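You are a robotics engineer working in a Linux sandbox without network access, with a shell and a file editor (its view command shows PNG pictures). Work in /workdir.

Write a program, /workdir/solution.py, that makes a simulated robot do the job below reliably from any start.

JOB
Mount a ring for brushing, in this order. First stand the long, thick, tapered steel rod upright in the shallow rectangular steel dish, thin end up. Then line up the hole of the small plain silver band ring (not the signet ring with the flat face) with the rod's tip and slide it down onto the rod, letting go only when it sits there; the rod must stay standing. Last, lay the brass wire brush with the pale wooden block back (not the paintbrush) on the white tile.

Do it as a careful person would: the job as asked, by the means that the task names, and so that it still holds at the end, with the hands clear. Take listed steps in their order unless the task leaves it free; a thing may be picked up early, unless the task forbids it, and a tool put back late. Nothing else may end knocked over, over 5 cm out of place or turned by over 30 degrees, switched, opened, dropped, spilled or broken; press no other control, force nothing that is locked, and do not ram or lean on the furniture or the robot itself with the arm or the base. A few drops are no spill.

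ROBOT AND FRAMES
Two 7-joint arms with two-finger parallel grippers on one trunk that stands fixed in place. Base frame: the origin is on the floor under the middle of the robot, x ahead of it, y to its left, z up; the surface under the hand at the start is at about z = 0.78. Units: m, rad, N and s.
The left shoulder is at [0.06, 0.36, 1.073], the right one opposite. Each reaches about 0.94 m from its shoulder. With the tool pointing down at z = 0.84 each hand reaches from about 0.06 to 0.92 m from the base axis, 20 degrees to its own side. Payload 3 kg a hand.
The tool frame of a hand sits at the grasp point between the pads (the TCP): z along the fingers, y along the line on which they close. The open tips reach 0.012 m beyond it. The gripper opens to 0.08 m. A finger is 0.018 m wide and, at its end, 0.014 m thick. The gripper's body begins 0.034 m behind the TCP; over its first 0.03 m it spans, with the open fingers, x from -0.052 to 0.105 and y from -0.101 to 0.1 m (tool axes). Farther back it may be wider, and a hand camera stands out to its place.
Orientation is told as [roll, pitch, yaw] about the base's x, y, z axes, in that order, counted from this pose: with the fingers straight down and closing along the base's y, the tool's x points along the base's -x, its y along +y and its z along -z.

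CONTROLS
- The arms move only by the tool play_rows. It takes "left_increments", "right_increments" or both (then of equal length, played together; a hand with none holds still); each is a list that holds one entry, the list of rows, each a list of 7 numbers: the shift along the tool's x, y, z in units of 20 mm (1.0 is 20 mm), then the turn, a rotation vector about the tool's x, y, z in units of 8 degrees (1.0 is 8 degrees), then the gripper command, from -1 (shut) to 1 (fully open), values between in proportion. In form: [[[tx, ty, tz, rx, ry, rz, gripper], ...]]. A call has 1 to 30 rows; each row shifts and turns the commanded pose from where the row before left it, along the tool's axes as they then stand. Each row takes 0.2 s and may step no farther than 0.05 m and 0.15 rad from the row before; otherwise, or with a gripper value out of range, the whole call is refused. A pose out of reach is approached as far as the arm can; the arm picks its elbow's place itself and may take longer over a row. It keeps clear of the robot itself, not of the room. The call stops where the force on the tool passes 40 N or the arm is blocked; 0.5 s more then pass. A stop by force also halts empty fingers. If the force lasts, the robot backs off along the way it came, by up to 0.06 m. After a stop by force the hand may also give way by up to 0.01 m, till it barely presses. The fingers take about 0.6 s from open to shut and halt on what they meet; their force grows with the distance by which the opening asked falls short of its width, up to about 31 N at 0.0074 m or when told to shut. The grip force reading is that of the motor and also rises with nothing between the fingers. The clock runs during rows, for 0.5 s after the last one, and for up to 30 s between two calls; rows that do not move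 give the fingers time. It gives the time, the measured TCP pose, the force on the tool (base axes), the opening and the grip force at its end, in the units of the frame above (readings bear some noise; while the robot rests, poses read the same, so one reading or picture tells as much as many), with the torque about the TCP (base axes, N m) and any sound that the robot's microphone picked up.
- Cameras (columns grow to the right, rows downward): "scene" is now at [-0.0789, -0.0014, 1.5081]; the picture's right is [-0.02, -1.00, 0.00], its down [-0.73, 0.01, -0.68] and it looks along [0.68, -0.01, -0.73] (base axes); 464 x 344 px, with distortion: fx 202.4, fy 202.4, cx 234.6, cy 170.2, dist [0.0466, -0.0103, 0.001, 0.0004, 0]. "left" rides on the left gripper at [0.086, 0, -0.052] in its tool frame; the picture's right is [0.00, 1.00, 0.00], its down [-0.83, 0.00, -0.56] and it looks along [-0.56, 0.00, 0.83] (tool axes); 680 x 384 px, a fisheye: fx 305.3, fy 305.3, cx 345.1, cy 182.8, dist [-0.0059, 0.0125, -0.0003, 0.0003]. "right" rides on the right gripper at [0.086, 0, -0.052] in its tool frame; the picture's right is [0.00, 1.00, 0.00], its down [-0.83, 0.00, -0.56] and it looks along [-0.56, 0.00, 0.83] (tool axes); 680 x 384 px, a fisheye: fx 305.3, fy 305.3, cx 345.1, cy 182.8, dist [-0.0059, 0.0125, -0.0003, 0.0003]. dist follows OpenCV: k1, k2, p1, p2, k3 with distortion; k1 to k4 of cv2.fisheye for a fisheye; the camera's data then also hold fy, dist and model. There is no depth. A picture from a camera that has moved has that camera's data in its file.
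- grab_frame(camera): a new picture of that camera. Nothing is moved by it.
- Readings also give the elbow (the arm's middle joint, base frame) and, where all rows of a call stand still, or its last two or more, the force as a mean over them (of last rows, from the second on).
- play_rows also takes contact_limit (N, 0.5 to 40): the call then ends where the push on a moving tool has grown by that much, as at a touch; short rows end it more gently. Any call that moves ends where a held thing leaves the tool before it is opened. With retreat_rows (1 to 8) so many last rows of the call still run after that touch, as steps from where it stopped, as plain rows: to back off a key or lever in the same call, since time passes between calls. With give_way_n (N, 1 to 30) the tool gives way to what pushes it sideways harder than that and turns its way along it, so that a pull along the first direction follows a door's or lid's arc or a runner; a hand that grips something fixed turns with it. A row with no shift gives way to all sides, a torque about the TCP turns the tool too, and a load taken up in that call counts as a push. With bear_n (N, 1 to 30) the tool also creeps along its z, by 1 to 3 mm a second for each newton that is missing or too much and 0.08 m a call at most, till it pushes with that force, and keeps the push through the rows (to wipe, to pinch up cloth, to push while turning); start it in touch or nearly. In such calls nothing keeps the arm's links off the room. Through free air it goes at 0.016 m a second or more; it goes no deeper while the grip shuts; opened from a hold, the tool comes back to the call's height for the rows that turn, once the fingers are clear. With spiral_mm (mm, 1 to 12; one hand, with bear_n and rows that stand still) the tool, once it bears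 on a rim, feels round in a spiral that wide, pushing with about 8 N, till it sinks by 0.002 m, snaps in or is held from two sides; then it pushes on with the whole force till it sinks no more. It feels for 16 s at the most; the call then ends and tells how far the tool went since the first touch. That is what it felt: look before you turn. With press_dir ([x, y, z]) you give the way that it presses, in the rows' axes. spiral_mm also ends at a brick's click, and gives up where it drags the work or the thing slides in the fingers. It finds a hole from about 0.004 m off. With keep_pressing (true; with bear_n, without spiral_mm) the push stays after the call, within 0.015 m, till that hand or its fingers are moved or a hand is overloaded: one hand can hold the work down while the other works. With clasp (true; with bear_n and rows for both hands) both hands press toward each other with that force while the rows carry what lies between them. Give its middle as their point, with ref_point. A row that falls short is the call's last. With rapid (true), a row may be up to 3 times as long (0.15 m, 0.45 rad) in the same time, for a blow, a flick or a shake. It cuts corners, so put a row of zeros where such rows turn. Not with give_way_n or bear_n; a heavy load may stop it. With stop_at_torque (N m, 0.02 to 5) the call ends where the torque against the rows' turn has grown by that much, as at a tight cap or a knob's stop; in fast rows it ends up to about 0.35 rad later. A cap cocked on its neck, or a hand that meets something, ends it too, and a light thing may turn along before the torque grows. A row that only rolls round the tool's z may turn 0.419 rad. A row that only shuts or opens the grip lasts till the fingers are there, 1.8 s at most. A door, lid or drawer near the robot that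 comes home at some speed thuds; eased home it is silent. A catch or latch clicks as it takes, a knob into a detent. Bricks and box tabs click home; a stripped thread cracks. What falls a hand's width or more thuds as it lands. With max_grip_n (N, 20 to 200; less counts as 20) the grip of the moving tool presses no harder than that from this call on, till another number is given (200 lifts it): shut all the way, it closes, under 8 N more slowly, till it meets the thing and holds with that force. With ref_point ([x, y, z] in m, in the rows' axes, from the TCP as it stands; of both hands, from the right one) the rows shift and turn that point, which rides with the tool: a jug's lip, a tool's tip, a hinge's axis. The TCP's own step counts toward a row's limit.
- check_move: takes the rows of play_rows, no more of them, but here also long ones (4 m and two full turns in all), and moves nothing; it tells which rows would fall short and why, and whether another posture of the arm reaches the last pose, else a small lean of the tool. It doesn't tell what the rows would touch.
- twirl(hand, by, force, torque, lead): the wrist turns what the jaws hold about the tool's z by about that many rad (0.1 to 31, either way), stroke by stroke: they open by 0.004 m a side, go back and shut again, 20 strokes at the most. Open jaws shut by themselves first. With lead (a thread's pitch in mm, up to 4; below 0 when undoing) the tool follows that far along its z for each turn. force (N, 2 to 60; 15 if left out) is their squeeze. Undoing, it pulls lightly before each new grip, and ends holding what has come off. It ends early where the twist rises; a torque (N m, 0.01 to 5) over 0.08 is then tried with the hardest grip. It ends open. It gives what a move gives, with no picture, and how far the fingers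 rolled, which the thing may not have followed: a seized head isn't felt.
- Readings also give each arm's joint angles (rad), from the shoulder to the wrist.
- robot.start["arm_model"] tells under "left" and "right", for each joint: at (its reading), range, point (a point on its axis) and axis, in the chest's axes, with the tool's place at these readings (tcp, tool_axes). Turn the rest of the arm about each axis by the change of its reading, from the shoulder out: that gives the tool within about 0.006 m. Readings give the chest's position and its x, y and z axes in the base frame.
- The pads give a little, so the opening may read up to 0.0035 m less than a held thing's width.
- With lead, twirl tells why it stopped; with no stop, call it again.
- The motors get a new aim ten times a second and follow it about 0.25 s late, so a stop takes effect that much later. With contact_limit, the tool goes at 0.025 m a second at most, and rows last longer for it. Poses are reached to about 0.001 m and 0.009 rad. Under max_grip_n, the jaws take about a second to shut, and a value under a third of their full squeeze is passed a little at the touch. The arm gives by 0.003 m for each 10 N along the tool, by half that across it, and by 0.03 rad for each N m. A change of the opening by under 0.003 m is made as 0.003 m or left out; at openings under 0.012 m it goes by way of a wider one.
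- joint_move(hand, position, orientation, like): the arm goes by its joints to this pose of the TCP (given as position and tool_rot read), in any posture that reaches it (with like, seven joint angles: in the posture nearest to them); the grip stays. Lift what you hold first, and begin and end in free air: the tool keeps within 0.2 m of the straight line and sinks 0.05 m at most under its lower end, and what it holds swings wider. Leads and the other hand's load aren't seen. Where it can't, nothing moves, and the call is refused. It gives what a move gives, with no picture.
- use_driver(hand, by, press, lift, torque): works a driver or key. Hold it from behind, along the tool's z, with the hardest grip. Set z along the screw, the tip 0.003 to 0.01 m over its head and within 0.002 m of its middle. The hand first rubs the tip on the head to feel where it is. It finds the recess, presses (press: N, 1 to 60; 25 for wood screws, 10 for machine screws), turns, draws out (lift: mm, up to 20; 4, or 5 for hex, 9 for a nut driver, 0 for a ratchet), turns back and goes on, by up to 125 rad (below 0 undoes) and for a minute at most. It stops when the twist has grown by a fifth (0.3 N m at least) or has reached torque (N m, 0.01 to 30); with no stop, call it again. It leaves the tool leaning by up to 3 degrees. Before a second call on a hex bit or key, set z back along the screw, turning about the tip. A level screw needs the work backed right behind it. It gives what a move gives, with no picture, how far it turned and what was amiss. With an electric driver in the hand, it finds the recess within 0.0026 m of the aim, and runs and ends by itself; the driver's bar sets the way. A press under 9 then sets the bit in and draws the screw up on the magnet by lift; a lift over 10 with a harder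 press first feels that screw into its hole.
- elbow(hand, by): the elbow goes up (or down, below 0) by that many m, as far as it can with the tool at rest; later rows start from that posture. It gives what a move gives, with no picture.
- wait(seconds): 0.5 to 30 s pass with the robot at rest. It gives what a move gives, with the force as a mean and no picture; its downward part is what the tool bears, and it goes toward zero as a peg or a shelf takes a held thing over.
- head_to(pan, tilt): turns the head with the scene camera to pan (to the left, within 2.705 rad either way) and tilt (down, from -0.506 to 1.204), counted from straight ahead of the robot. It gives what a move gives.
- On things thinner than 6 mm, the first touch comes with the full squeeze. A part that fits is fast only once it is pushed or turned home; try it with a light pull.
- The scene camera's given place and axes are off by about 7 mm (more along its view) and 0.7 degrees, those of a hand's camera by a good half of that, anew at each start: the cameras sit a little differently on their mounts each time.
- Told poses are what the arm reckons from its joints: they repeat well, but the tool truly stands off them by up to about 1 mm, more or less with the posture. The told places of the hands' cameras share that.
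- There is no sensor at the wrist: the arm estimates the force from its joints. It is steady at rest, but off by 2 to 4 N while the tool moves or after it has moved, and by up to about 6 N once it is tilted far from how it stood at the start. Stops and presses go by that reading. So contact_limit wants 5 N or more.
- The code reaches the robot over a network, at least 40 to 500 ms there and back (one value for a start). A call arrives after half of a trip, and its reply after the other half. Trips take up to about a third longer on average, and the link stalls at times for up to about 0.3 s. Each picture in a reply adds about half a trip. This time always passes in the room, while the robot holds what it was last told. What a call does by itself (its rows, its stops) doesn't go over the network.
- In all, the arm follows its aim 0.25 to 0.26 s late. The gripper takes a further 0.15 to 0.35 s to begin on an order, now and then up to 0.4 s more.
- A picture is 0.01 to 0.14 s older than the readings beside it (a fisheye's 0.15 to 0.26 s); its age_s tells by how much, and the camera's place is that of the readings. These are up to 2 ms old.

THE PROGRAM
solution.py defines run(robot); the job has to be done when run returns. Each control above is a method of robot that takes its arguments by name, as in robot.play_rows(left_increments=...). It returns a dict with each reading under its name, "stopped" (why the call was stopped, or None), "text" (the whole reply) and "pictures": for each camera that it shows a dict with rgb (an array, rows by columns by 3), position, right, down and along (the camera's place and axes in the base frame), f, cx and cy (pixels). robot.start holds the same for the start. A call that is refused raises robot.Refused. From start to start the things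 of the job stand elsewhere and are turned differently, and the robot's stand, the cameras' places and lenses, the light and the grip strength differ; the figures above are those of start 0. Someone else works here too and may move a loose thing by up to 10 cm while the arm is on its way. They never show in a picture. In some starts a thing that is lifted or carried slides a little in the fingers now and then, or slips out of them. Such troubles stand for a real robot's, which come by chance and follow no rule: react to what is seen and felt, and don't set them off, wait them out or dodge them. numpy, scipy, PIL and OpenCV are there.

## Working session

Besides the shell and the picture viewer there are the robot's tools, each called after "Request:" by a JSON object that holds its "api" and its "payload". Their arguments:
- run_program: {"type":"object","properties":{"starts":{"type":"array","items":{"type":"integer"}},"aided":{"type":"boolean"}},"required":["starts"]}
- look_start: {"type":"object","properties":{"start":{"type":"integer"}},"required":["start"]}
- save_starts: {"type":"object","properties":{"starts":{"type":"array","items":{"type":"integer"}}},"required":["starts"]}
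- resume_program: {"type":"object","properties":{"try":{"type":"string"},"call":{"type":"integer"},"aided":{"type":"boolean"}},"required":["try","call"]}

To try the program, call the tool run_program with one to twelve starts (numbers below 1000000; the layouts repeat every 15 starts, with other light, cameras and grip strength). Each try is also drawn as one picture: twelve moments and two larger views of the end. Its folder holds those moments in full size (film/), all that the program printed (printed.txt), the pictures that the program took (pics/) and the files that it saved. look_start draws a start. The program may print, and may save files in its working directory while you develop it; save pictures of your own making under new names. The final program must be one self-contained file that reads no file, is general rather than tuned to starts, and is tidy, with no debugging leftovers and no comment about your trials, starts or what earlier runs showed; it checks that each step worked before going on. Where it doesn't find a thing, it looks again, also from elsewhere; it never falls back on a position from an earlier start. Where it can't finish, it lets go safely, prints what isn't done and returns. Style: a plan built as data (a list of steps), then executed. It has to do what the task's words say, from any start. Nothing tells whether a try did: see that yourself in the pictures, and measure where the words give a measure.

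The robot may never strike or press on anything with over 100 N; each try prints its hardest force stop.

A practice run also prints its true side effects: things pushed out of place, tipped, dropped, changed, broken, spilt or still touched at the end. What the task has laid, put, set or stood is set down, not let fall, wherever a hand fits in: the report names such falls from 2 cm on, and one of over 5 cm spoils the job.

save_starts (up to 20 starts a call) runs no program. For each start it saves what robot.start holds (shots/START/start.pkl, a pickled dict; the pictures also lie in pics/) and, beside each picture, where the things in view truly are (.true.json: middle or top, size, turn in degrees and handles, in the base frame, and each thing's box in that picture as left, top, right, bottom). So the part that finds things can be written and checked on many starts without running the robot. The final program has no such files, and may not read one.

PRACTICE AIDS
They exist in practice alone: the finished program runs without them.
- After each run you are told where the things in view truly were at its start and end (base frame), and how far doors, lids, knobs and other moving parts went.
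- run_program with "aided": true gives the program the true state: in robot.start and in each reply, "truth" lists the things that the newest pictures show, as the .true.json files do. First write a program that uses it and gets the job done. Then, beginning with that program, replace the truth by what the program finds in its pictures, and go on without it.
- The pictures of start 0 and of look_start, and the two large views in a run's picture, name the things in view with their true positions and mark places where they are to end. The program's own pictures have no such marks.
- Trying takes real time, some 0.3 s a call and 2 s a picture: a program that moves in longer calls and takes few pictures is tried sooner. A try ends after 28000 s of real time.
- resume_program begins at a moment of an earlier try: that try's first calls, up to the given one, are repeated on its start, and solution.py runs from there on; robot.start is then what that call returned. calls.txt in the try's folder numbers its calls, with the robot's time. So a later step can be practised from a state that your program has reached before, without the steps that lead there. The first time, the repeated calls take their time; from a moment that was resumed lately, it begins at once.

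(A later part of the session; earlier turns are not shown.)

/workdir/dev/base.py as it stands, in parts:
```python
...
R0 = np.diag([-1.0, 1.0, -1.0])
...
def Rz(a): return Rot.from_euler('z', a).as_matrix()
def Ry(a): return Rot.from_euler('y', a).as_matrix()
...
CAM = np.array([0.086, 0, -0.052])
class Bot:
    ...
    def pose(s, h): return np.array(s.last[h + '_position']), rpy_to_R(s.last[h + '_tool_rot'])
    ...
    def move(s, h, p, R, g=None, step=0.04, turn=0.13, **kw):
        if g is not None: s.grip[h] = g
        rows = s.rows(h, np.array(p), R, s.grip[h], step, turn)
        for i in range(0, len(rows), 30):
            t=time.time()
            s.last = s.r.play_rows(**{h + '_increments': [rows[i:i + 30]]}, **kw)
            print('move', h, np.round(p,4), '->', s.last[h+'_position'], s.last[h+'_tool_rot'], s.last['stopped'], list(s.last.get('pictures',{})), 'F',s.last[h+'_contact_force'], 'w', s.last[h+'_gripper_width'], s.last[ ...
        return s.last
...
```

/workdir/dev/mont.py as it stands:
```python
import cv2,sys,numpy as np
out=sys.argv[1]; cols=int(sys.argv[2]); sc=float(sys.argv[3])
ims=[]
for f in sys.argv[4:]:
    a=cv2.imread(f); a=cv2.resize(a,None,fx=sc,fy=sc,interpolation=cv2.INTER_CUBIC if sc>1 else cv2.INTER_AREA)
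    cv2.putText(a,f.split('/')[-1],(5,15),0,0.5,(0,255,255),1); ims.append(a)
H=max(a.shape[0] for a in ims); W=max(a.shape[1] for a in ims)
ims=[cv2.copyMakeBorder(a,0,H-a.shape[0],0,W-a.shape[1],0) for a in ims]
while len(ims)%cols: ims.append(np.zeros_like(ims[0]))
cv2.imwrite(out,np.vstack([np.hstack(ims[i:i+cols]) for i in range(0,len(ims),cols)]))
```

View /workdir/pics/m.png

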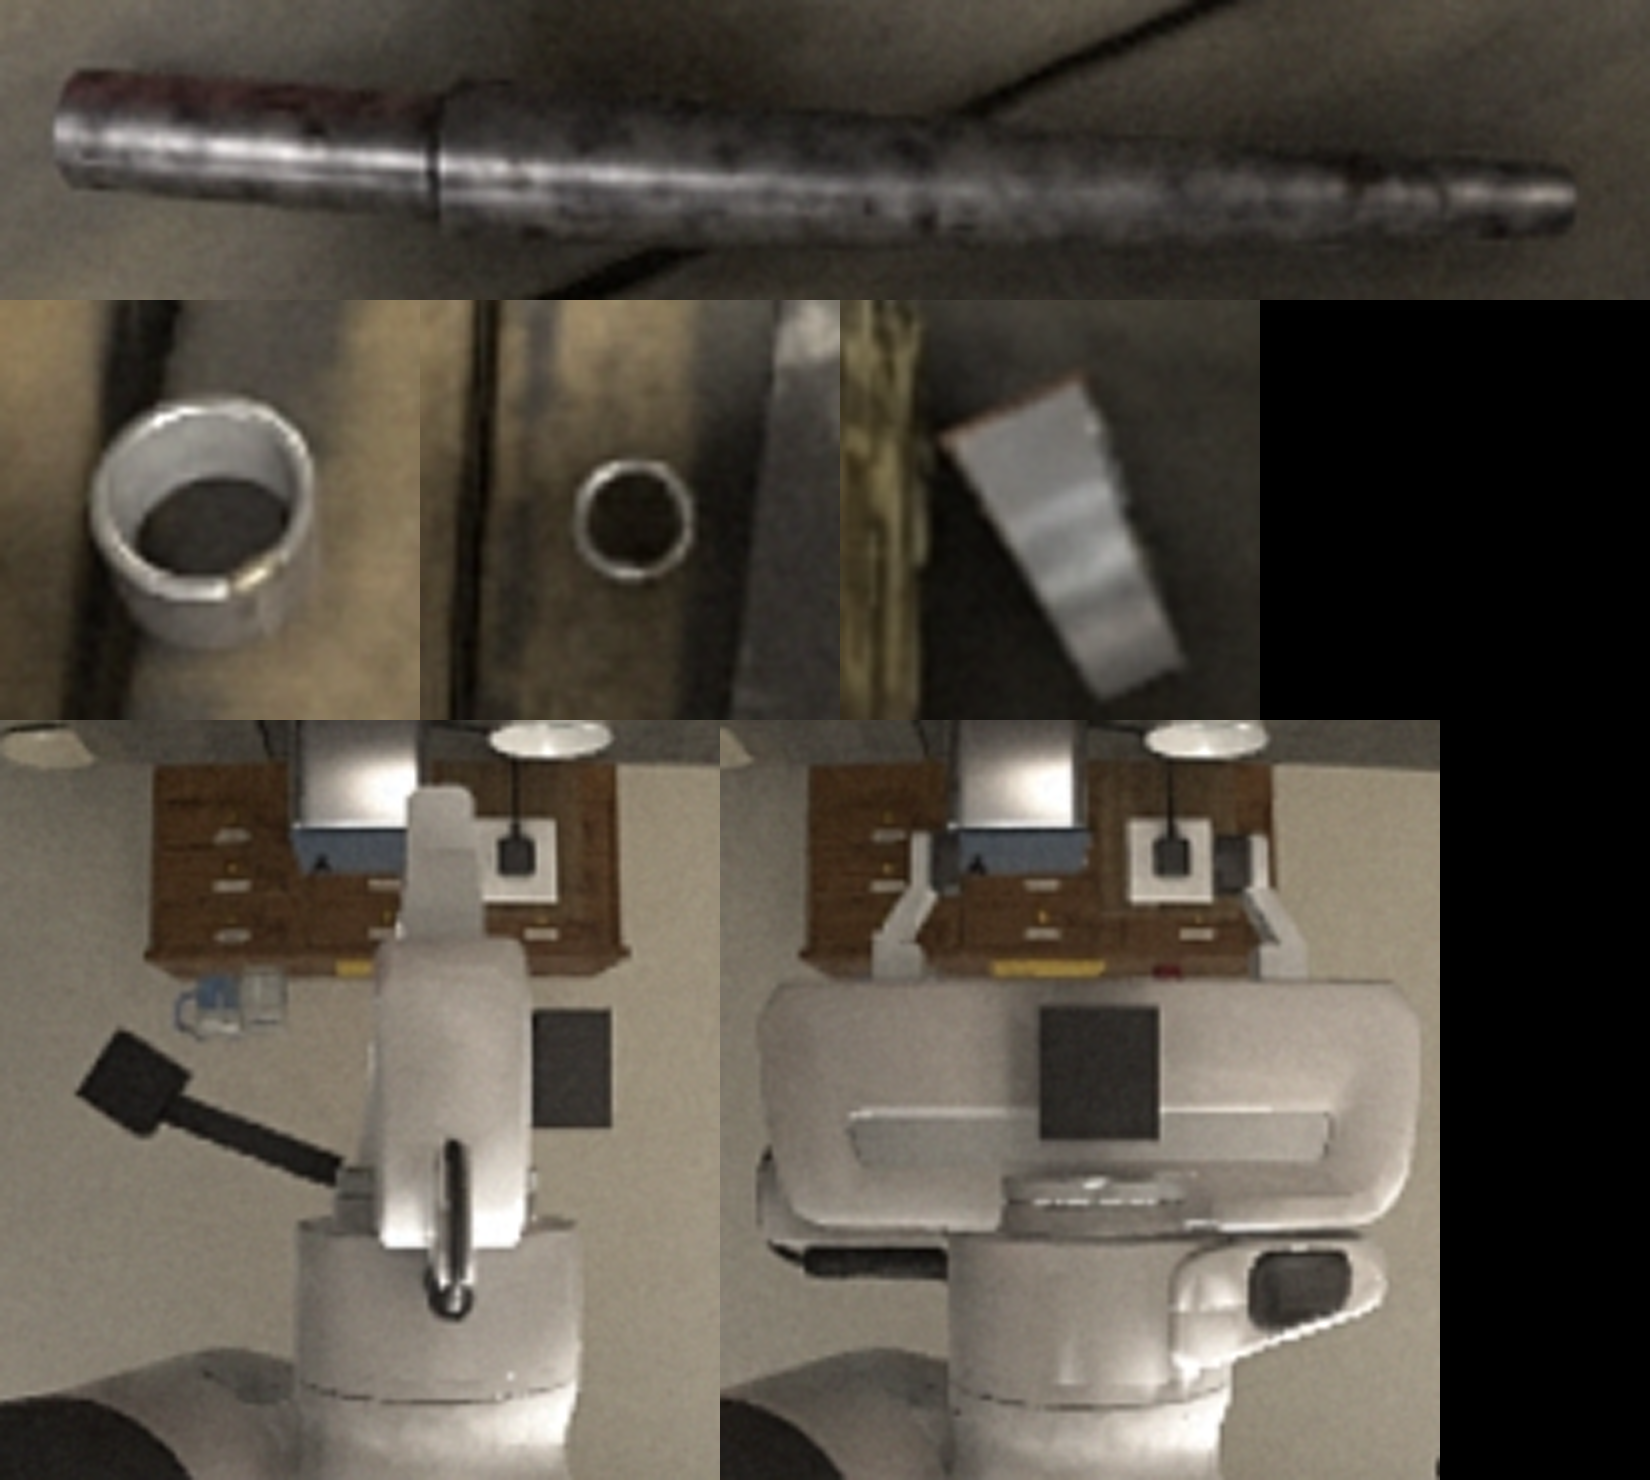

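Request:
{"api": "run_program", "payload": {"starts": [0], "aided": true}}

```text
start 0: the program ran to its end; ended at 21 s after 21 calls; force stops 0; side effects: none; picture: runs/004_start0/film.png
truly, at the start (base frame, m): ring mandrel middle [0.669, 0.069, 0.789], turned -118.0 degrees; done dish top [0.664, -0.157, 0.784], turned 144.0 degrees; plain band ring middle [0.401, 0.166, 0.786], turned 73.0 degrees; brass wire brush middle [0.241, -0.224, 0.798], turned -165.0 degrees; white tile top [0.295, 0.143, 0.786], turned -94.0 degrees; polishing mop middle [0.52, 0.283, 0.888], turned to -0.0 degrees (shut 0.0, open 360.0); bench polisher middle [0.52, 0.42, 0.859], turned -90.0 degrees; fine emery stick middle [0.454, 0.199, 0.783], turned -89.0 degrees; square needle file middle [0.489, -0.254, 0.783], turned -92.0 degrees; coarse emery stick middle [0.428, 0.199, 0.783], turned -93.0 degrees; steel dish middle [0.664, -0.157, 0.789], turned 144.0 degrees; round needle file middle [0.467, -0.246, 0.783], turned -89.0 degrees; polisher switch middle [0.456, 0.385, 0.809], turned to 13.0 degrees (shut 13.0, open -13.0); flat needle file middle [0.445, -0.238, 0.783], turned -86.0 degrees; rouge bar middle [0.37, 0.37, 0.791], turned -75.0 degrees; pink plastic bowl middle [0.505, -0.015, 0.8], turned -90.0 degrees
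truly, at the end (base frame, m): ring mandrel middle [0.669, 0.069, 0.789], turned -118.0 degrees; done dish top [0.664, -0.157, 0.784], turned 144.0 degrees; plain band ring middle [0.389, 0.238, 0.786], turned 74.0 degrees; brass wire brush middle [0.241, -0.224, 0.798], turned -165.0 degrees; white tile top [0.295, 0.143, 0.786], turned -94.0 degrees; coarse emery stick middle [0.428, 0.199, 0.783], turned -93.0 degrees; polishing mop middle [0.52, 0.283, 0.888], turned to -0.0 degrees (shut 0.0, open 360.0); fine emery stick middle [0.454, 0.199, 0.783], turned -89.0 degrees; white tile offcut middle [0.301, 0.144, 0.783], turned -90.0 degrees; pink plastic bowl middle [0.505, -0.015, 0.8], turned -90.0 degrees; borax cake middle [0.505, -0.015, 0.794], turned -90.0 degrees; paintbrush middle [0.357, -0.038, 0.784], turned -147.0 degrees; signet ring middle [0.281, -0.058, 0.789], turned -126.0 degrees; rouge bar middle [0.37, 0.37, 0.791], turned -75.0 degrees; polisher switch middle [0.456, 0.385, 0.809], turned to 13.0 degrees (shut 13.0, open -13.0); bench polisher middle [0.52, 0.42, 0.859], turned -90.0 degrees
truly, parts that move: polishing mop turns from 0 (shut) to 360 (open) degrees: -0 at the start, -0 to -0 on the way, -0 at the end; polisher switch turns from 13 (shut) to -13 (open) degrees: 13 at the start, 13 to 13 on the way, 13 at the end; scale tare button slides from 0 (shut) to 2 (open) mm: -0 at the start, -0 to -0 on the way, -0 at the end; catch drawer slides from 0 (shut) to 270 (open) mm: 0 at the start, 0 to 0 on the way, 0 at the end
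6] -> [0.404, 0.1247, 0.9451] [0.004, 0.601, -1.499] None [] F [0.0, 0.3, -1.4] w 0.08 5.1
grab left {'name': 'plain band ring', 'centre': [0.401, 0.166, 0.786], 'size': [0.017, 0.017, 0.012], 'yaw': 73.0, 'tilt': 0, 'foot_top_z': [0.78, 0.792]}
move left [0.4039 0.1245 0.9146] -> [0.4039, 0.124, 0.9142] [-0.005, 0.602, -1.501] None [] F [-0.1, -0.9, 0.0] w 0.08 6.3
grab left {'name': 'plain band ring', 'centre': [0.401, 0.166, 0.786], 'size': [0.017, 0.017, 0.012], 'yaw': 73.0, 'tilt': 0, 'foot_top_z': [0.78, 0.792]}
move left [0.4039 0.1244 0.8846] -> [0.4041, 0.1247, 0.8847] [0.005, 0.592, -1.496] None [] F [0.4, -0.5, -1.8] w 0.08 7.5
grab left {'name': 'plain band ring', 'centre': [0.401, 0.166, 0.786], 'size': [0.017, 0.017, 0.012], 'yaw': 73.0, 'tilt': 0, 'foot_top_z': [0.78, 0.792]}
move left [0.4039 0.1244 0.8546] -> [0.4036, 0.1241, 0.8541] [-0.005, 0.6, -1.501] None [] F [0.2, 0.1, -1.3] w 0.08 8.7
grab left {'name': 'plain band ring', 'centre': [0.401, 0.166, 0.786], 'size': [0.017, 0.017, 0.012], 'yaw': 73.0, 'tilt': 0, 'foot_top_z': [0.78, 0.792]}
move left [0.4039 0.1244 0.8346] -> [0.404, 0.1251, 0.8342] [-0.005, 0.6, -1.501] None [] F [0.3, -0.5, -1.5] w 0.08 9.9
grab left {'name': 'plain band ring', 'centre': [0.401, 0.166, 0.786], 'size': [0.017, 0.017, 0.012], 'yaw': 73.0, 'tilt': 0, 'foot_top_z': [0.78, 0.792]}
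move left [0.4039 0.1244 0.8196] -> [0.4038, 0.1239, 0.8201] [0.007, 0.599, -1.503] None [] F [0.4, 0.3, -0.8] w 0.08 11.1
grab left {'name': 'plain band ring', 'centre': [0.391, 0.224, 0.786], 'size': [0.017, 0.017, 0.012], 'yaw': 73.0, 'tilt': 0, 'foot_top_z': [0.78, 0.793]}
grab left {'name': 'plain band ring', 'centre': [0.389, 0.238, 0.786], 'size': [0.017, 0.017, 0.012], 'yaw': 74.0, 'tilt': 0, 'foot_top_z': [0.78, 0.792]}
move left [0.4021 0.1506 0.8373] -> [0.4025, 0.1503, 0.837] [0.002, -0.004, -1.497] None [] F [-0.3, 0.8, -1.0] w 0.08 16.1
grab left {'name': 'plain band ring', 'centre': [0.389, 0.238, 0.786], 'size': [0.017, 0.017, 0.012], 'yaw': 74.0, 'tilt': 0, 'foot_top_z': [0.78, 0.792]}
move left [0.4039 0.1245 0.9946] -> [0.4042, 0.1249, 0.9955] [-0.004, 0.595, -1.501] None [] F [0.4, 0.5, -1.6] w 0.08 18.1
grab left {'name': 'plain band ring', 'centre': [0.389, 0.238, 0.786], 'size': [0.017, 0.017, 0.012], 'yaw': 74.0, 'tilt': 0, 'foot_top_z': [0.78, 0.792]}
grab left {'name': 'plain band ring', 'centre': [0.389, 0.238, 0.786], 'size': [0.017, 0.017, 0.012], 'yaw': 74.0, 'tilt': 0, 'foot_top_z': [0.78, 0.792]}
```

```bash
cd /workdir; cat > dev/cam.py <<'E'
import numpy as np, cv2, json
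def load(path):
    d=json.load(open(path.replace('.png','.json')))
    d={k:(np.array(v) if isinstance(v,list) else v) for k,v in d.items()}
    d['rgb']=cv2.imread(path)[:,:,::-1].copy(); return d
def project(c,P):
    A=np.array([c['right'],c['down'],c['along']]); q=(np.asarray(P,float)-c['position'])@A.T
    k=c['dist']
    if c['model']=='fisheye':
        r=np.hypot(q[...,0],q[...,1])+1e-12; t=np.arctan2(r,q[...,2]); t2=t*t
        s=t*(1+t2*(k[0]+t2*(k[1]+t2*(k[2]+t2*k[3]))))/r
        x,y=q[...,0]*s,q[...,1]*s
    else:
        a,b=q[...,0]/q[...,2],q[...,1]/q[...,2]; r2=a*a+b*b; s=1+r2*(k[0]+r2*(k[1]+r2*k[4]))
        x=a*s+2*k[2]*a*b+k[3]*(r2+2*a*a); y=b*s+k[2]*(r2+2*b*b)+2*k[3]*a*b
    return np.stack([c['cx']+c['f']*x,c['cy']+c['fy']*y],-1)
def plane(c,o,u,v,nu,nv,res,interp=cv2.INTER_CUBIC):
    a,b=np.meshgrid((np.arange(nu)-(nu-1)/2)*res,(np.arange(nv)-(nv-1)/2)*res)
    uv=project(c,np.array(o)+a[...,None]*np.array(u)+b[...,None]*np.array(v)).astype(np.float32)
    return cv2.remap(c['rgb'],uv[...,0],uv[...,1],interp)
E
cat > /tmp/a.py <<'E'
import sys; sys.path.insert(0,'dev')
from cam import *
import glob
c=load('runs/003_start0/pics/010_left.png')
a=np.radians(-118); u=np.array([np.cos(a),np.sin(a),0]); v=np.array([-u[1],u[0],0])
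im=plane(c,[0.669,0.069,0.79],u+[0,0,0.03],v,1680,280,1/7000)
for i in range(0,1680,70): im[:,i]=(im[:,i]//2+np.array([0,100,0])).astype(np.uint8)
for i in range(0,280,35): im[i,::4]=(0,255,0)
fs=sorted(glob.glob('runs/004_start0/pics/*left.png'))
o=[]
for f in fs[3:6]:
    c=load(f); r=plane(c,[0.401,0.166,0.792],[1,0,0],[0,1,0],560,560,1/20000)
    r[::20,::20]=(0,255,0); r[::100,::4]=(0,255,0); r[::4,::100]=(0,255,0); o.append(r)
c=load('runs/003_start0/pics/032_left.png')
h=plane(c,[0.5013+0.0,-0.1194,1.0492+0.06],[-1,0,0],[0,0,-1],1000,800,1/4000)
h[::40,::4]=(0,255,0); h[::4,20::40]=(0,255,0); h[640,:]=(255,0,0); h[:,500]=(255,0,0)
cv2.imwrite('pics/m.png',np.vstack([im,np.hstack(o),cv2.copyMakeBorder(h,0,0,0,680,0)])[:,:,::-1])
E
python3 /tmp/a.py
```

```text
(no output)
```

View /workdir/pics/m.png

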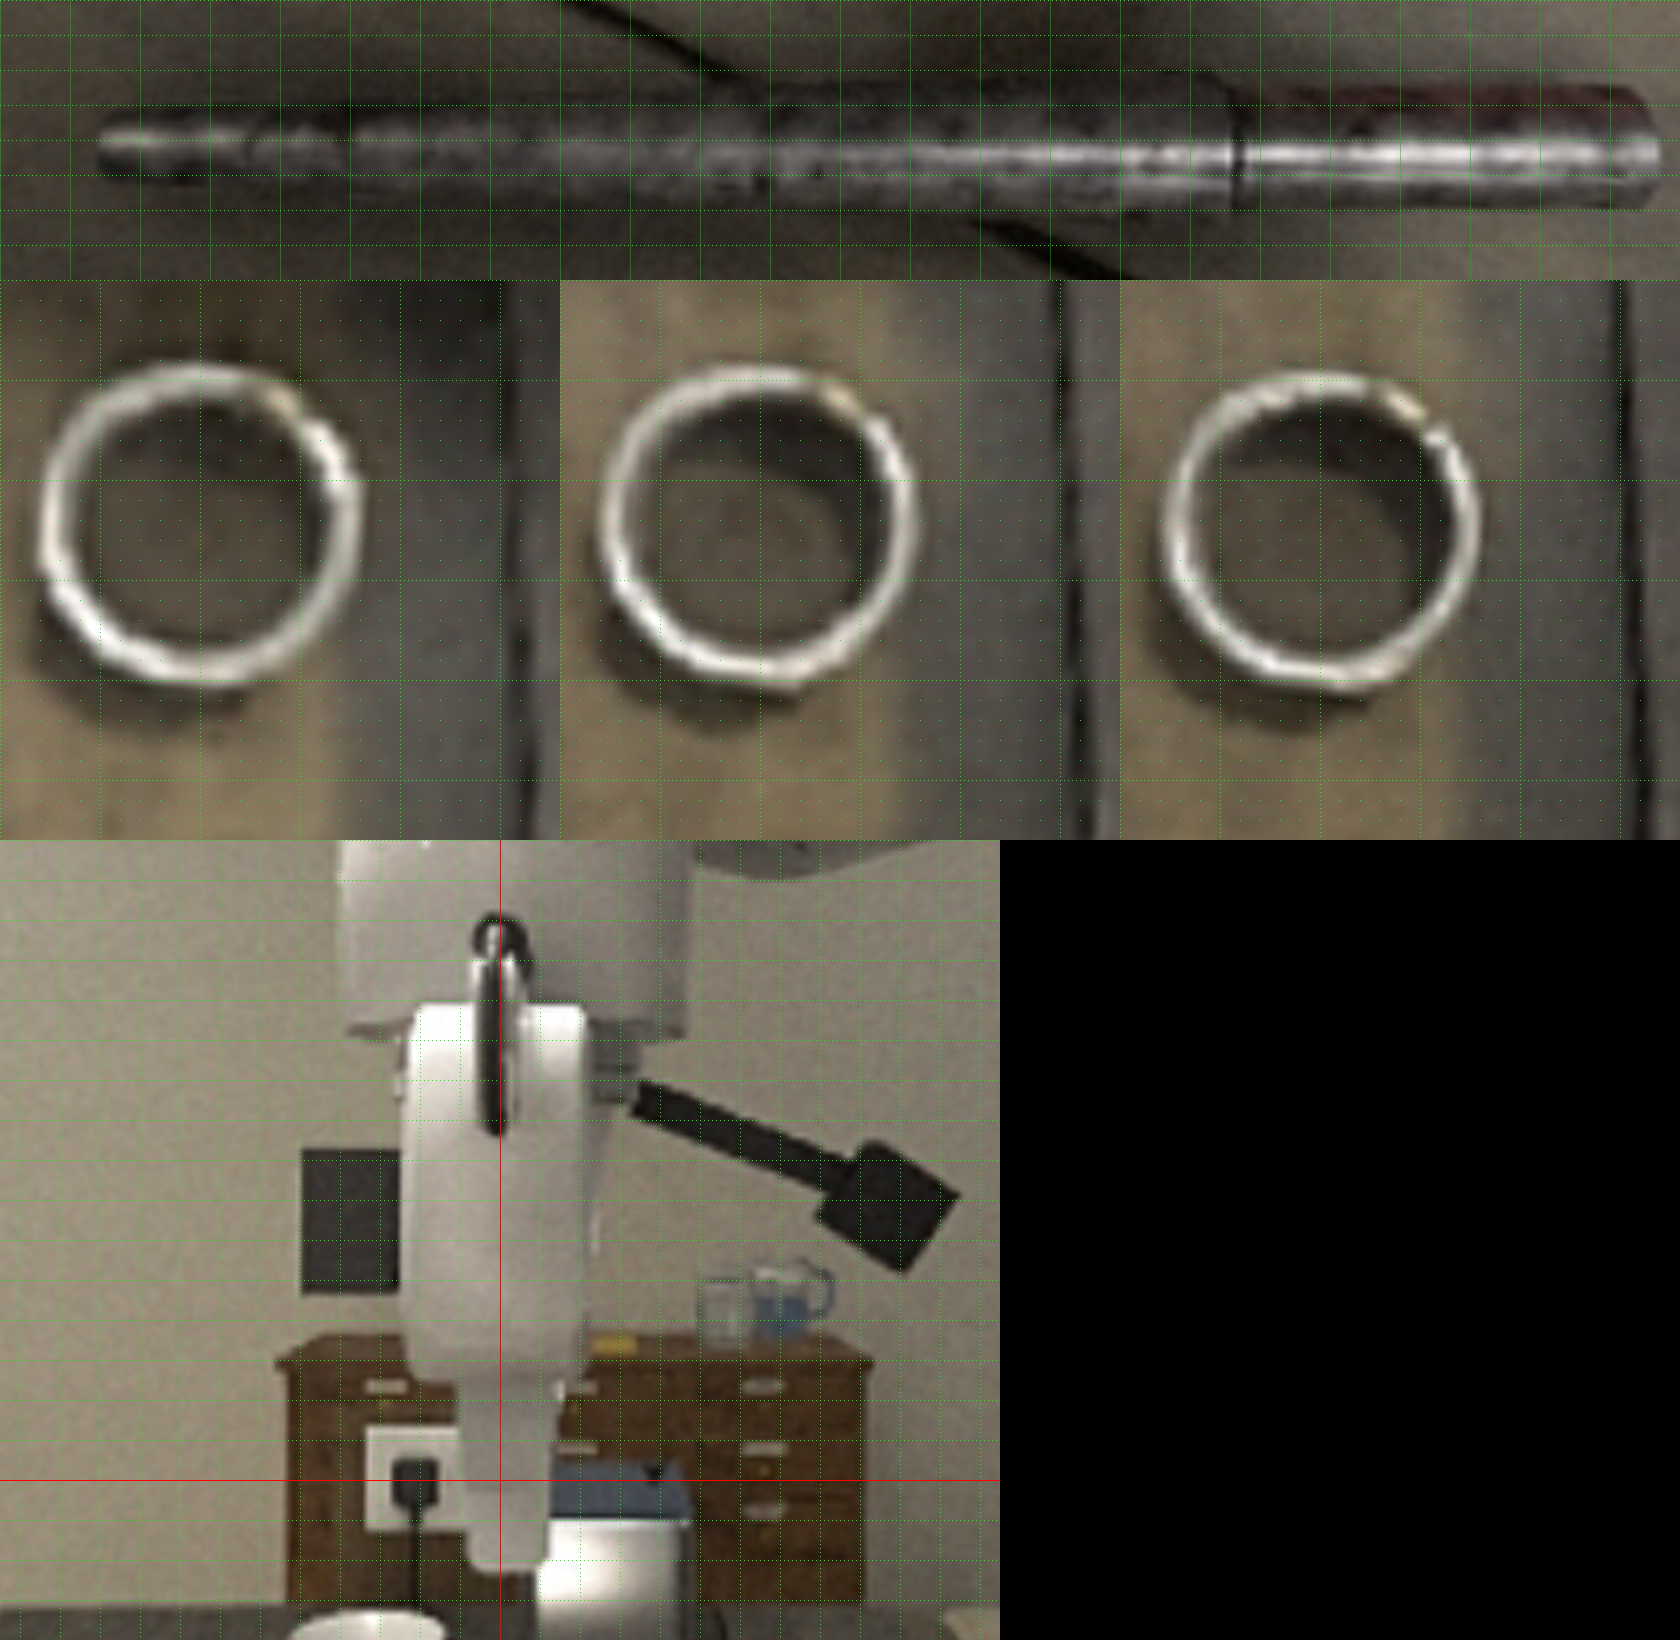

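```bash
cd /workdir; cat > dev/kin.py <<'E'
import numpy as np
from scipy.spatial.transform import Rotation as Rot
class Arm:
    def __init__(s, start, hand):
        m = start['arm_model'][hand]
        C = np.array(start['chest axes']).T; o = np.array(start['chest position'])
        s.q0 = np.array(m['at']); s.lo, s.hi = np.array(m['range']).T
        s.pt = np.array(m['point']) @ C.T + o
        s.ax = np.array(m['axis']) @ C.T; s.ax /= np.linalg.norm(s.ax, axis=1, keepdims=True)
        s.tcp = C @ np.array(m['tcp']) + o
        s.R = Rot.from_matrix(C @ np.array(m['tool_axes']).T).as_matrix()
        s.K = np.array([np.cross(np.eye(3), a) for a in s.ax])
    def fk(s, q):
        q = np.atleast_2d(q); n = len(q); d = q - s.q0
        R = np.tile(np.eye(3), (n, 1, 1)); t = np.zeros((n, 3)); P = np.zeros((n, 7, 3)); A = np.zeros((n, 7, 3))
        for i in range(7):
            P[:, i] = R @ s.pt[i] + t; A[:, i] = R @ s.ax[i]
            E = np.eye(3) + np.sin(d[:, i])[:, None, None] * s.K[i] + (1 - np.cos(d[:, i]))[:, None, None] * (s.K[i] @ s.K[i])
            R = R @ E; t = P[:, i] - R @ s.pt[i]
        return R @ s.tcp + t, R @ s.R, P, A
    def ik(s, p, R, seed, margin=0.08, it=60):
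        q = np.array(np.broadcast_to(seed, (len(p), 7)), float)
        for _ in range(it):
            x, Q, P, A = s.fk(q)
            e = np.hstack([p - x, 0.3 * Rot.from_matrix(R @ Q.transpose(0, 2, 1)).as_rotvec()])
            J = np.concatenate([np.cross(A, x[:, None] - P), 0.3 * A], 2).transpose(0, 2, 1)
            for k in range(2):
                dq = (J.transpose(0, 2, 1) @ np.linalg.solve(J @ J.transpose(0, 2, 1) + 4e-4 * np.eye(6), e[..., None]))[..., 0]
                J = J * ~(((q <= s.lo + margin) & (dq < 0)) | ((q >= s.hi - margin) & (dq > 0)))[:, None]
            dq *= np.minimum(1, 0.35 / (np.abs(dq).max(1, keepdims=True) + 1e-9))
            q = np.clip(q + dq, s.lo + margin, s.hi - margin)
        return q, np.linalg.norm(e, axis=1) < 0.001
E
cat > /tmp/a.py <<'E'
import sys; sys.path.insert(0,'dev')
from kin import *; from base import *
np.set_printoptions(precision=2,suppress=True,linewidth=200)
st=pickle.load(open('shots/0/start.pkl','rb'))
a=Arm(st,'right')
print(a.fk([0.368, 1.274, 0.204, 0.445, 0.234, 1.761, 0.908])[0], a.fk([-0.333, -0.611, -0.047, 2.45, -0.03, 1.297, -0.365])[0])
def best(p,R):
    seeds=np.array([[az,0.3,q3,2.0,q5,0.8,q7] for az in (0.3,) for q3 in (-0.6,0,0.6) for q5 in (-1,0,1) for q7 in (-3,-1,1)])
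    q,ok=a.ik(np.tile(p,(len(seeds),1)),np.tile(R,(len(seeds),1,1)),seeds)
    if not ok.any(): return None
    q=q[ok]; m=np.minimum(q-a.lo,a.hi-q).min(1); P=a.fk(q)[2]
    i=np.argmax(np.minimum(m,0.4)+P[:,3,2]); return q[i],P[i,3],P[i,4]
for dish in ([0.66,-0.16],[0.56,-0.3],[0.66,-0.37]):
  for name,lean,flip in (('camup',15,0),('camdown',28,1)):
    for az in range(-135,181,45):
        z=Rz(np.radians(az))@np.array([np.cos(np.radians(lean)),0,-np.sin(np.radians(lean))])
        x=np.array([0,0,1.0])*(-1 if flip else 1); x=x-z*(x@z); x/=np.linalg.norm(x)
        R=np.column_stack([x,np.cross(z,x),z])
        r=best(np.array([*dish,0.885]),R)
        if r: print(dish,name,az,*r)
E
python3 /tmp/a.py
```

```text
[[0.69 0.02 0.91]] [[ 0.4  -0.5   1.15]]
[0.66, -0.16] camup -90 [ 0.64  1.   -0.03  1.24 -0.94  1.84 -0.74] [ 0.31 -0.18  1.17] [0.6  0.02 1.  ]
[0.66, -0.16] camup -45 [ 0.59  0.6   0.    1.96 -1.59  1.25 -0.6 ] [ 0.27 -0.22  1.29] [ 0.5  -0.07  1.01]
[0.66, -0.16] camup 0 [ 0.8   0.48 -0.39  2.21 -2.61  0.8  -0.09] [ 0.23 -0.23  1.32] [ 0.48 -0.17  1.02]
[0.66, -0.16] camup 45 [ 0.21  0.45 -0.01  2.21  2.41  0.93  0.33] [ 0.27 -0.32  1.32] [ 0.51 -0.27  1.02]
[0.66, -0.16] camup 90 [ 0.05  0.66 -0.02  1.87  1.45  1.35  0.64] [ 0.32 -0.35  1.27] [ 0.61 -0.34  1.01]
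[0.66, -0.16] camup 135 [0.   1.11 0.07 1.03 0.84 1.97 0.76] [ 0.38 -0.35  1.14] [ 0.75 -0.33  1.  ]
[0.66, -0.16] camdown -90 [ 1.26  1.2  -1.02  1.43 -0.02  1.41  1.99] [ 0.22 -0.09  1.15] [0.58 0.01 1.01]
[0.66, -0.16] camdown -45 [ 1.62  1.2  -1.2   2.09 -0.08  0.38  1.68] [ 0.12 -0.05  1.16] [ 0.47 -0.1   0.99]
[0.66, -0.16] camdown 0 [ 0.76  0.46 -0.41  2.1  -2.56  0.46 -3.32] [ 0.23 -0.24  1.32] [ 0.52 -0.18  1.06]
[0.66, -0.16] camdown 45 [ 0.38  0.42 -0.12  2.15  2.29  0.66 -2.62] [ 0.25 -0.29  1.33] [ 0.53 -0.23  1.05]
[0.66, -0.16] camdown 90 [ 0.07  0.58  0.02  1.9   1.31  1.13 -2.4 ] [ 0.3  -0.34  1.29] [ 0.6  -0.31  1.04]
[0.66, -0.16] camdown 135 [ 0.05  0.95  0.05  1.22  0.73  1.77 -2.43] [ 0.36 -0.34  1.19] [ 0.73 -0.31  1.04]
[0.56, -0.3] camup -135 [ 0.35  0.88 -0.02  1.41 -0.49  2.07 -0.39] [ 0.34 -0.26  1.21] [ 0.66 -0.15  1.02]
[0.56, -0.3] camup -90 [ 0.52  0.58 -0.04  2.   -1.01  1.58 -0.5 ] [ 0.27 -0.24  1.29] [ 0.52 -0.12  1.01]
[0.56, -0.3] camup -45 [ 0.44  0.31 -0.01  2.47 -1.81  1.2  -0.36] [ 0.22 -0.29  1.35] [ 0.41 -0.2   1.02]
[0.56, -0.3] camup 45 [-0.08  0.25 -0.06  2.56  2.13  1.14  0.29] [ 0.22 -0.38  1.36] [ 0.42 -0.41  1.02]
[0.56, -0.3] camup 90 [-0.31  0.49  0.06  2.16  1.21  1.44  0.48] [ 0.27 -0.42  1.31] [ 0.52 -0.48  1.01]
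[0.56, -0.3] camup 135 [-0.19  0.79  0.05  1.59  0.63  1.91  0.46] [ 0.34 -0.41  1.24] [ 0.66 -0.45  1.01]
[0.56, -0.3] camup 180 [0.07 1.03 0.01 1.12 0.09 2.29 0.09] [ 0.37 -0.34  1.17] [ 0.74 -0.31  1.02]
[0.56, -0.3] camdown -135 [-0.23  0.87  0.69  1.55 -0.75  2.03 -3.25] [ 0.35 -0.37  1.23] [ 0.65 -0.19  1.06]
[0.56, -0.3] camdown -90 [-0.24  0.61  0.74  2.05 -1.21  1.67 -3.57] [ 0.3  -0.36  1.3 ] [ 0.52 -0.15  1.05]
[0.56, -0.3] camdown -45 [ 1.77  1.18 -1.26  2.62  0.03 -0.02  1.6 ] [ 0.08 -0.05  1.17] [ 0.37 -0.23  0.98]
[0.56, -0.3] camdown 45 [ 0.03  0.18 -0.07  2.53  2.06  0.84 -2.71] [ 0.2  -0.36  1.37] [ 0.43 -0.38  1.05]
[0.56, -0.3] camdown 90 [-0.24  0.38  0.05  2.22  1.14  1.24 -2.58] [ 0.25 -0.4   1.34] [ 0.51 -0.45  1.05]
[0.56, -0.3] camdown 135 [-0.11  0.65 -0.01  1.73  0.59  1.71 -2.7 ] [ 0.32 -0.39  1.27] [ 0.64 -0.43  1.05]
[0.56, -0.3] camdown 180 [ 0.09  0.83 -0.    1.39  0.08  2.   -3.07] [ 0.35 -0.34  1.23] [ 0.7  -0.31  1.06]
[0.66, -0.37] camup -135 [ 0.3   1.25 -0.17  0.78 -0.6   2.21 -0.71] [ 0.38 -0.28  1.1 ] [ 0.75 -0.2   1.  ]
[0.66, -0.37] camup -90 [ 0.32  0.72 -0.02  1.75 -1.16  1.54 -0.64] [ 0.32 -0.28  1.26] [ 0.61 -0.19  1.01]
[0.66, -0.37] camup -45 [ 0.19  0.45  0.01  2.23 -2.    1.09 -0.44] [ 0.27 -0.32  1.32] [ 0.51 -0.27  1.02]
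[0.66, -0.37] camup 45 [-0.26  0.45  0.02  2.22  1.95  1.09  0.45] [ 0.27 -0.41  1.32] [ 0.51 -0.47  1.02]
[0.66, -0.37] camup 90 [-0.37  0.74  0.04  1.72  1.13  1.56  0.65] [ 0.32 -0.46  1.25] [ 0.61 -0.55  1.01]
[0.66, -0.37] camup 135 [-0.34  1.3   0.23  0.69  0.54  2.25  0.73] [ 0.37 -0.45  1.08] [ 0.75 -0.54  1.  ]
[0.66, -0.37] camdown -135 [-0.12  1.09  0.55  1.06 -0.93  2.14 -3.54] [ 0.38 -0.35  1.16] [ 0.74 -0.24  1.05]
[0.66, -0.37] camdown -90 [ 1.27  1.26 -1.21  1.9   0.11  0.93  1.76] [ 0.22 -0.09  1.14] [ 0.57 -0.19  1.  ]
[0.66, -0.37] camdown -45 [ 1.36  1.22 -1.18  2.36  0.2  -0.13  1.31] [ 0.2  -0.08  1.15] [ 0.46 -0.29  0.96]
[0.66, -0.37] camdown 45 [-0.14  0.4  -0.03  2.2   1.84  0.85 -2.54] [ 0.26 -0.39  1.33] [ 0.52 -0.44  1.05]
[0.66, -0.37] camdown 90 [-0.32  0.63  0.04  1.8   1.02  1.36 -2.44] [ 0.3  -0.44  1.28] [ 0.6  -0.52  1.04]
[0.66, -0.37] camdown 135 [-0.23  1.03  0.03  1.06  0.53  1.99 -2.59] [ 0.37 -0.43  1.17] [ 0.73 -0.51  1.05]
```

```bash
cd /workdir; cat dev/base.py > solution.py; cat >> solution.py <<'E'
VIEWS = [(0.52, 0.36, 0.5, 0.15), (0.54, 0.10, -0.3, 0.05), (0.42, 0.2, -1.57, 0.45), (0.28, 0.08, -0.8, 0.5), (0.28, 0.33, 0.2, 0.5)]
def run(robot):
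    b = Bot(robot)
    pics = []; tr = {}
    def g(c):
        r = robot.grab_frame(camera=c); pics.append((c, r['pictures'][c], b.pose(c) if c != 'scene' else None))
        for t in r['truth']: tr[t['name']] = t
    for h, s in (('right', -1), ('left', 1)):
        o = 'left' if h == 'right' else 'right'
        b.move(o, [0.35, -s * 0.5, 1.15], Rz(-s * 0.4) @ R0)
        for x, y, yaw, pitch in VIEWS:
            R = Rz(s * yaw) @ Ry(pitch) @ R0
            b.move(h, np.array([x, s * y, 1.11]) - R @ CAM, R); g(h)
    b.move('left', [0.35, 0.5, 1.15], Rz(0.4) @ R0)
    b.last = robot.head_to(pan=0, tilt=0.95); g('scene')
    pickle.dump((pics, tr), open('survey.pkl', 'wb'))
E
```

```text
(no output)
```

Request:
{"api": "run_program", "payload": {"starts": [0,1], "aided": true}}

```text
start 0: the program ran to its end; ended at 36 s after 25 calls; force stops 0; side effects: none; picture: runs/005_start0/film.png
truly, at the start (base frame, m): ring mandrel middle [0.669, 0.069, 0.789], turned -118.0 degrees; done dish top [0.664, -0.157, 0.784], turned 144.0 degrees; plain band ring middle [0.401, 0.166, 0.786], turned 73.0 degrees; brass wire brush middle [0.241, -0.224, 0.798], turned -165.0 degrees; white tile top [0.295, 0.143, 0.786], turned -94.0 degrees; polishing mop middle [0.52, 0.283, 0.888], turned to -0.0 degrees (shut 0.0, open 360.0); bench polisher middle [0.52, 0.42, 0.859], turned -90.0 degrees; fine emery stick middle [0.454, 0.199, 0.783], turned -89.0 degrees; square needle file middle [0.489, -0.254, 0.783], turned -92.0 degrees; coarse emery stick middle [0.428, 0.199, 0.783], turned -93.0 degrees; steel dish middle [0.664, -0.157, 0.789], turned 144.0 degrees; round needle file middle [0.467, -0.246, 0.783], turned -89.0 degrees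; polisher switch middle [0.456, 0.385, 0.809], turned to 13.0 degrees (shut 13.0, open -13.0); flat needle file middle [0.445, -0.238, 0.783], turned -86.0 degrees; rouge bar middle [0.37, 0.37, 0.791], turned -75.0 degrees; pink plastic bowl middle [0.505, -0.015, 0.8], turned -90.0 degrees
truly, at the end (base frame, m): ring mandrel middle [0.669, 0.069, 0.789], turned -118.0 degrees; done dish top [0.664, -0.157, 0.784], turned 144.0 degrees; plain band ring middle [0.401, 0.166, 0.786], turned 73.0 degrees; brass wire brush middle [0.241, -0.224, 0.798], turned -165.0 degrees; white tile top [0.295, 0.143, 0.786], turned -94.0 degrees; bench polisher middle [0.52, 0.42, 0.859], turned -90.0 degrees; steel bench block middle [0.365, -0.53, 0.79], turned -82.0 degrees; polisher switch middle [0.456, 0.385, 0.809], turned to 13.0 degrees (shut 13.0, open -13.0); polishing mop middle [0.52, 0.283, 0.888], turned to -0.0 degrees (shut 0.0, open 360.0); scale tare button middle [0.439, -0.615, 0.799], slid to -0.0 (shut 0.0, open 0.002); rouge bar middle [0.37, 0.37, 0.791], turned -75.0 degrees; soldering brick middle [0.281, -0.364, 0.798], turned -90.0 degrees; round-nose pliers middle [0.47, -0.423, 0.784], turned 6.0 degrees; round-nose pliers handle middle [0.464, -0.411, 0.783], turned to 0.0 degrees (shut 0.0, open 28.0); bath lid middle [0.469, -0.79, 0.908], turned to -0.0 degrees (shut 0.0, open 105.0); bench polisher plug middle [0.62, 0.637, 0.885], turned 0.0 degrees
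truly, parts that move: polishing mop turns from 0 (shut) to 360 (open) degrees: -0 at the start, -0 to -0 on the way, -0 at the end; polisher switch turns from 13 (shut) to -13 (open) degrees: 13 at the start, 13 to 13 on the way, 13 at the end; round-nose pliers handle turns from 0 (shut) to 28 (open) degrees: 0 at the start, 0 to 0 on the way, 0 at the end; flat-nose pliers handle turns from 0 (shut) to 28 (open) degrees: 0 at the start, 0 to 0 on the way, 0 at the end; scale tare button slides from 0 (shut) to 2 (open) mm: -0 at the start, -0 to -0 on the way, -0 at the end; tweezers arm turns from 0 (shut) to 4 (open) degrees: 0 at the start, 0 to 0 on the way, 0 at the end; bath lid turns from 0 (shut) to 105 (open) degrees: -0 at the start, -0 to -0 on the way, -0 at the end
move left [0.35 0.5  1.15] -> [0.3492, 0.4994, 1.1496] [-0.002, 0.002, 0.396] None [] F [0.3, 0.1, -1.2] w 0.08 2.8
move right [ 0.5878 -0.397   1.0457] -> [0.5883, -0.3968, 1.0456] [0.0, 0.148, -0.501] None [] F [0.0, 0.2, -0.3] w 0.08 4.5
move right [ 0.6196 -0.0754  1.0538] -> [0.6186, -0.0753, 1.0541] [0.0, 0.054, 0.302] None [] F [0.6, -0.7, -0.2] w 0.08 7.2
move right [ 0.42   -0.1452  1.0258] -> [0.4195, -0.146, 1.0253] [-0.002, 0.447, 1.57] None [] F [0.1, -1.6, 0.0] w 0.08 10.4
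move right [ 0.3152 -0.0437  1.0231] -> [0.3158, -0.0428, 1.0223] [-0.004, 0.499, 0.798] None [] F [0.7, 0.3, 1.1] w 0.08 12.6
move right [ 0.3295 -0.34    1.0231] -> [0.3302, -0.3392, 1.0236] [-0.003, 0.503, -0.201] None [] F [1.2, 0.0, -0.5] w 0.08 15.9
move right [ 0.35 -0.5   1.15] -> [0.3493, -0.501, 1.1496] [0.0, 0.0, -0.4] None [] F [0.9, 0.0, 0.3] w 0.08 18.9
move left [0.5878 0.397  1.0457] -> [0.5894, 0.3979, 1.0464] [0.0, 0.146, 0.501] None [] F [-0.4, 0.4, 0.4] w 0.08 21.0
move left [0.6196 0.0754 1.0538] -> [0.6209, 0.076, 1.0541] [0.004, 0.049, -0.298] None [] F [0.7, 0.4, -1.5] w 0.08 23.8
move left [0.42   0.1452 1.0258] -> [0.4196, 0.145, 1.026] [0.0, 0.447, -1.569] None [] F [0.5, 0.0, -1.2] w 0.08 27.0
move left [0.3152 0.0437 1.0231] -> [0.3148, 0.0427, 1.0238] [-0.002, 0.503, -0.794] None [] F [0.6, 0.4, -1.3] w 0.08 29.1
move left [0.3295 0.34   1.0231] -> [0.3307, 0.341, 1.0224] [-0.002, 0.497, 0.194] None [] F [-0.7, -0.4, 0.1] w 0.08 31.9
move left [0.35 0.5  1.15] -> [0.351, 0.4995, 1.1495] [-0.002, 0.005, 0.398] None [] F [-1.2, 0.9, -0.1] w 0.08 34.8

start 1: the program ran to its end; ended at 32 s after 25 calls; force stops 0; side effects: none; picture: runs/005_start1/film.png
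truly, at the start (base frame, m): ring mandrel middle [0.635, 0.089, 0.79], turned 87.0 degrees; done dish top [0.648, -0.292, 0.784], turned -45.0 degrees; plain band ring middle [0.324, 0.091, 0.786], turned -77.0 degrees; brass wire brush middle [0.241, -0.224, 0.798], turned -165.0 degrees; white tile top [0.295, 0.143, 0.786], turned -94.0 degrees; polishing mop middle [0.52, 0.283, 0.888], turned to -0.0 degrees (shut 0.0, open 360.0); bench polisher middle [0.52, 0.42, 0.859], turned -90.0 degrees; square needle file middle [0.489, -0.254, 0.783], turned -92.0 degrees; round needle file middle [0.467, -0.246, 0.783], turned -89.0 degrees; flat needle file middle [0.445, -0.238, 0.783], turned -86.0 degrees; polisher switch middle [0.456, 0.385, 0.809], turned to 13.0 degrees (shut 13.0, open -13.0); steel dish middle [0.648, -0.292, 0.789], turned -45.0 degrees; flat-nose pliers middle [0.35, -0.228, 0.784], turned 9.0 degrees; fine emery stick middle [0.454, 0.199, 0.783], turned -89.0 degrees; flat-nose pliers handle middle [0.35, -0.217, 0.783], turned to 0.0 degrees (shut 0.0, open 28.0); coarse emery stick middle [0.428, 0.199, 0.783], turned -93.0 degrees
truly, at the end (base frame, m): ring mandrel middle [0.635, 0.089, 0.79], turned 87.0 degrees; done dish top [0.648, -0.292, 0.784], turned -45.0 degrees; plain band ring middle [0.324, 0.091, 0.786], turned -77.0 degrees; brass wire brush middle [0.241, -0.224, 0.798], turned -165.0 degrees; white tile top [0.295, 0.143, 0.786], turned -94.0 degrees; bench polisher middle [0.52, 0.42, 0.859], turned -90.0 degrees; steel bench block middle [0.365, -0.53, 0.79], turned -82.0 degrees; polisher switch middle [0.456, 0.385, 0.809], turned to 13.0 degrees (shut 13.0, open -13.0); scale tare button middle [0.439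, -0.615, 0.799], slid to -0.0 (shut 0.0, open 0.002); polishing mop middle [0.52, 0.283, 0.888], turned to -0.0 degrees (shut 0.0, open 360.0); rouge bar middle [0.37, 0.37, 0.791], turned -75.0 degrees; soldering brick middle [0.281, -0.364, 0.798], turned -90.0 degrees; round-nose pliers middle [0.47, -0.423, 0.784], turned 6.0 degrees; round-nose pliers handle middle [0.464, -0.411, 0.783], turned to 0.0 degrees (shut 0.0, open 28.0); bath lid middle [0.469, -0.79, 0.908], turned to -0.0 degrees (shut 0.0, open 105.0); bench polisher plug middle [0.62, 0.637, 0.885], turned 0.0 degrees
truly, parts that move: polishing mop turns from 0 (shut) to 360 (open) degrees: -0 at the start, -0 to -0 on the way, -0 at the end; polisher switch turns from 13 (shut) to -13 (open) degrees: 13 at the start, 13 to 13 on the way, 13 at the end; flat-nose pliers handle turns from 0 (shut) to 28 (open) degrees: 0 at the start, 0 to 0 on the way, 0 at the end; round-nose pliers handle turns from 0 (shut) to 28 (open) degrees: 0 at the start, 0 to 0 on the way, 0 at the end; scale tare button slides from 0 (shut) to 2 (open) mm: -0 at the start, -0 to -0 on the way, -0 at the end; tweezers arm turns from 0 (shut) to 4 (open) degrees: 0 at the start, 0 to 0 on the way, 0 at the end; bath lid turns from 0 (shut) to 105 (open) degrees: -0 at the start, -0 to -0 on the way, -0 at the end
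move left [0.35 0.5  1.15] -> [0.3494, 0.4997, 1.1494] [-0.009, -0.002, 0.403] None [] F [0.9, 0.5, -0.2] w 0.0799 2.4
move right [ 0.5878 -0.397   1.0457] -> [0.5874, -0.3978, 1.0468] [-0.002, 0.15, -0.501] None [] F [-0.3, 0.8, -0.8] w 0.0799 4.0
move right [ 0.6196 -0.0754  1.0538] -> [0.6198, -0.0751, 1.0535] [0.002, 0.047, 0.305] None [] F [0.2, -0.3, -1.0] w 0.0799 6.5
move right [ 0.42   -0.1452  1.0258] -> [0.4196, -0.1444, 1.0261] [0.0, 0.452, 1.567] None [] F [-1.0, 1.4, -0.1] w 0.0799 9.4
move right [ 0.3152 -0.0437  1.0231] -> [0.3148, -0.0428, 1.023] [-0.002, 0.501, 0.794] None [] F [-1.8, -0.9, -0.8] w 0.0799 11.4
move right [ 0.3295 -0.34    1.0231] -> [0.3315, -0.3394, 1.0231] [-0.004, 0.499, -0.197] None [] F [0.6, -0.1, -0.1] w 0.0799 14.5
move right [ 0.35 -0.5   1.15] -> [0.3499, -0.5015, 1.1498] [0.007, 0.005, -0.407] None [] F [-1.6, 0.5, -2.4] w 0.0799 16.4
move left [0.5878 0.397  1.0457] -> [0.5881, 0.3968, 1.045] [0.004, 0.15, 0.497] None [] F [0.4, 1.2, 0.0] w 0.0799 18.5
move left [0.6196 0.0754 1.0538] -> [0.6197, 0.076, 1.0541] [0.004, 0.05, -0.302] None [] F [-0.7, 0.0, 1.3] w 0.0799 21.1
move left [0.42   0.1452 1.0258] -> [0.4196, 0.144, 1.0255] [0.002, 0.445, -1.569] None [] F [-0.8, -0.2, -0.1] w 0.0799 24.0
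move left [0.3152 0.0437 1.0231] -> [0.3159, 0.0428, 1.0233] [0.001, 0.504, -0.796] None [] F [-1.4, -0.1, 0.0] w 0.0799 25.9
move left [0.3295 0.34   1.0231] -> [0.3287, 0.3411, 1.0218] [-0.003, 0.499, 0.201] None [] F [-1.2, -1.0, 1.8] w 0.0799 28.4
move left [0.35 0.5  1.15] -> [0.3512, 0.5003, 1.1507] [-0.002, 0.002, 0.398] None [] F [-0.5, 0.5, 0.5] w 0.0799 30.3
```

```bash
cd /workdir; ls runs/005_start0; python3 dev/mont.py pics/m.png 3 0.9 $(ls runs/005_start1/pics/*.png | grep -v 000_)
```

```text
calls.txt
film
film.png
pics
printed.txt
solution.py
survey.pkl
```

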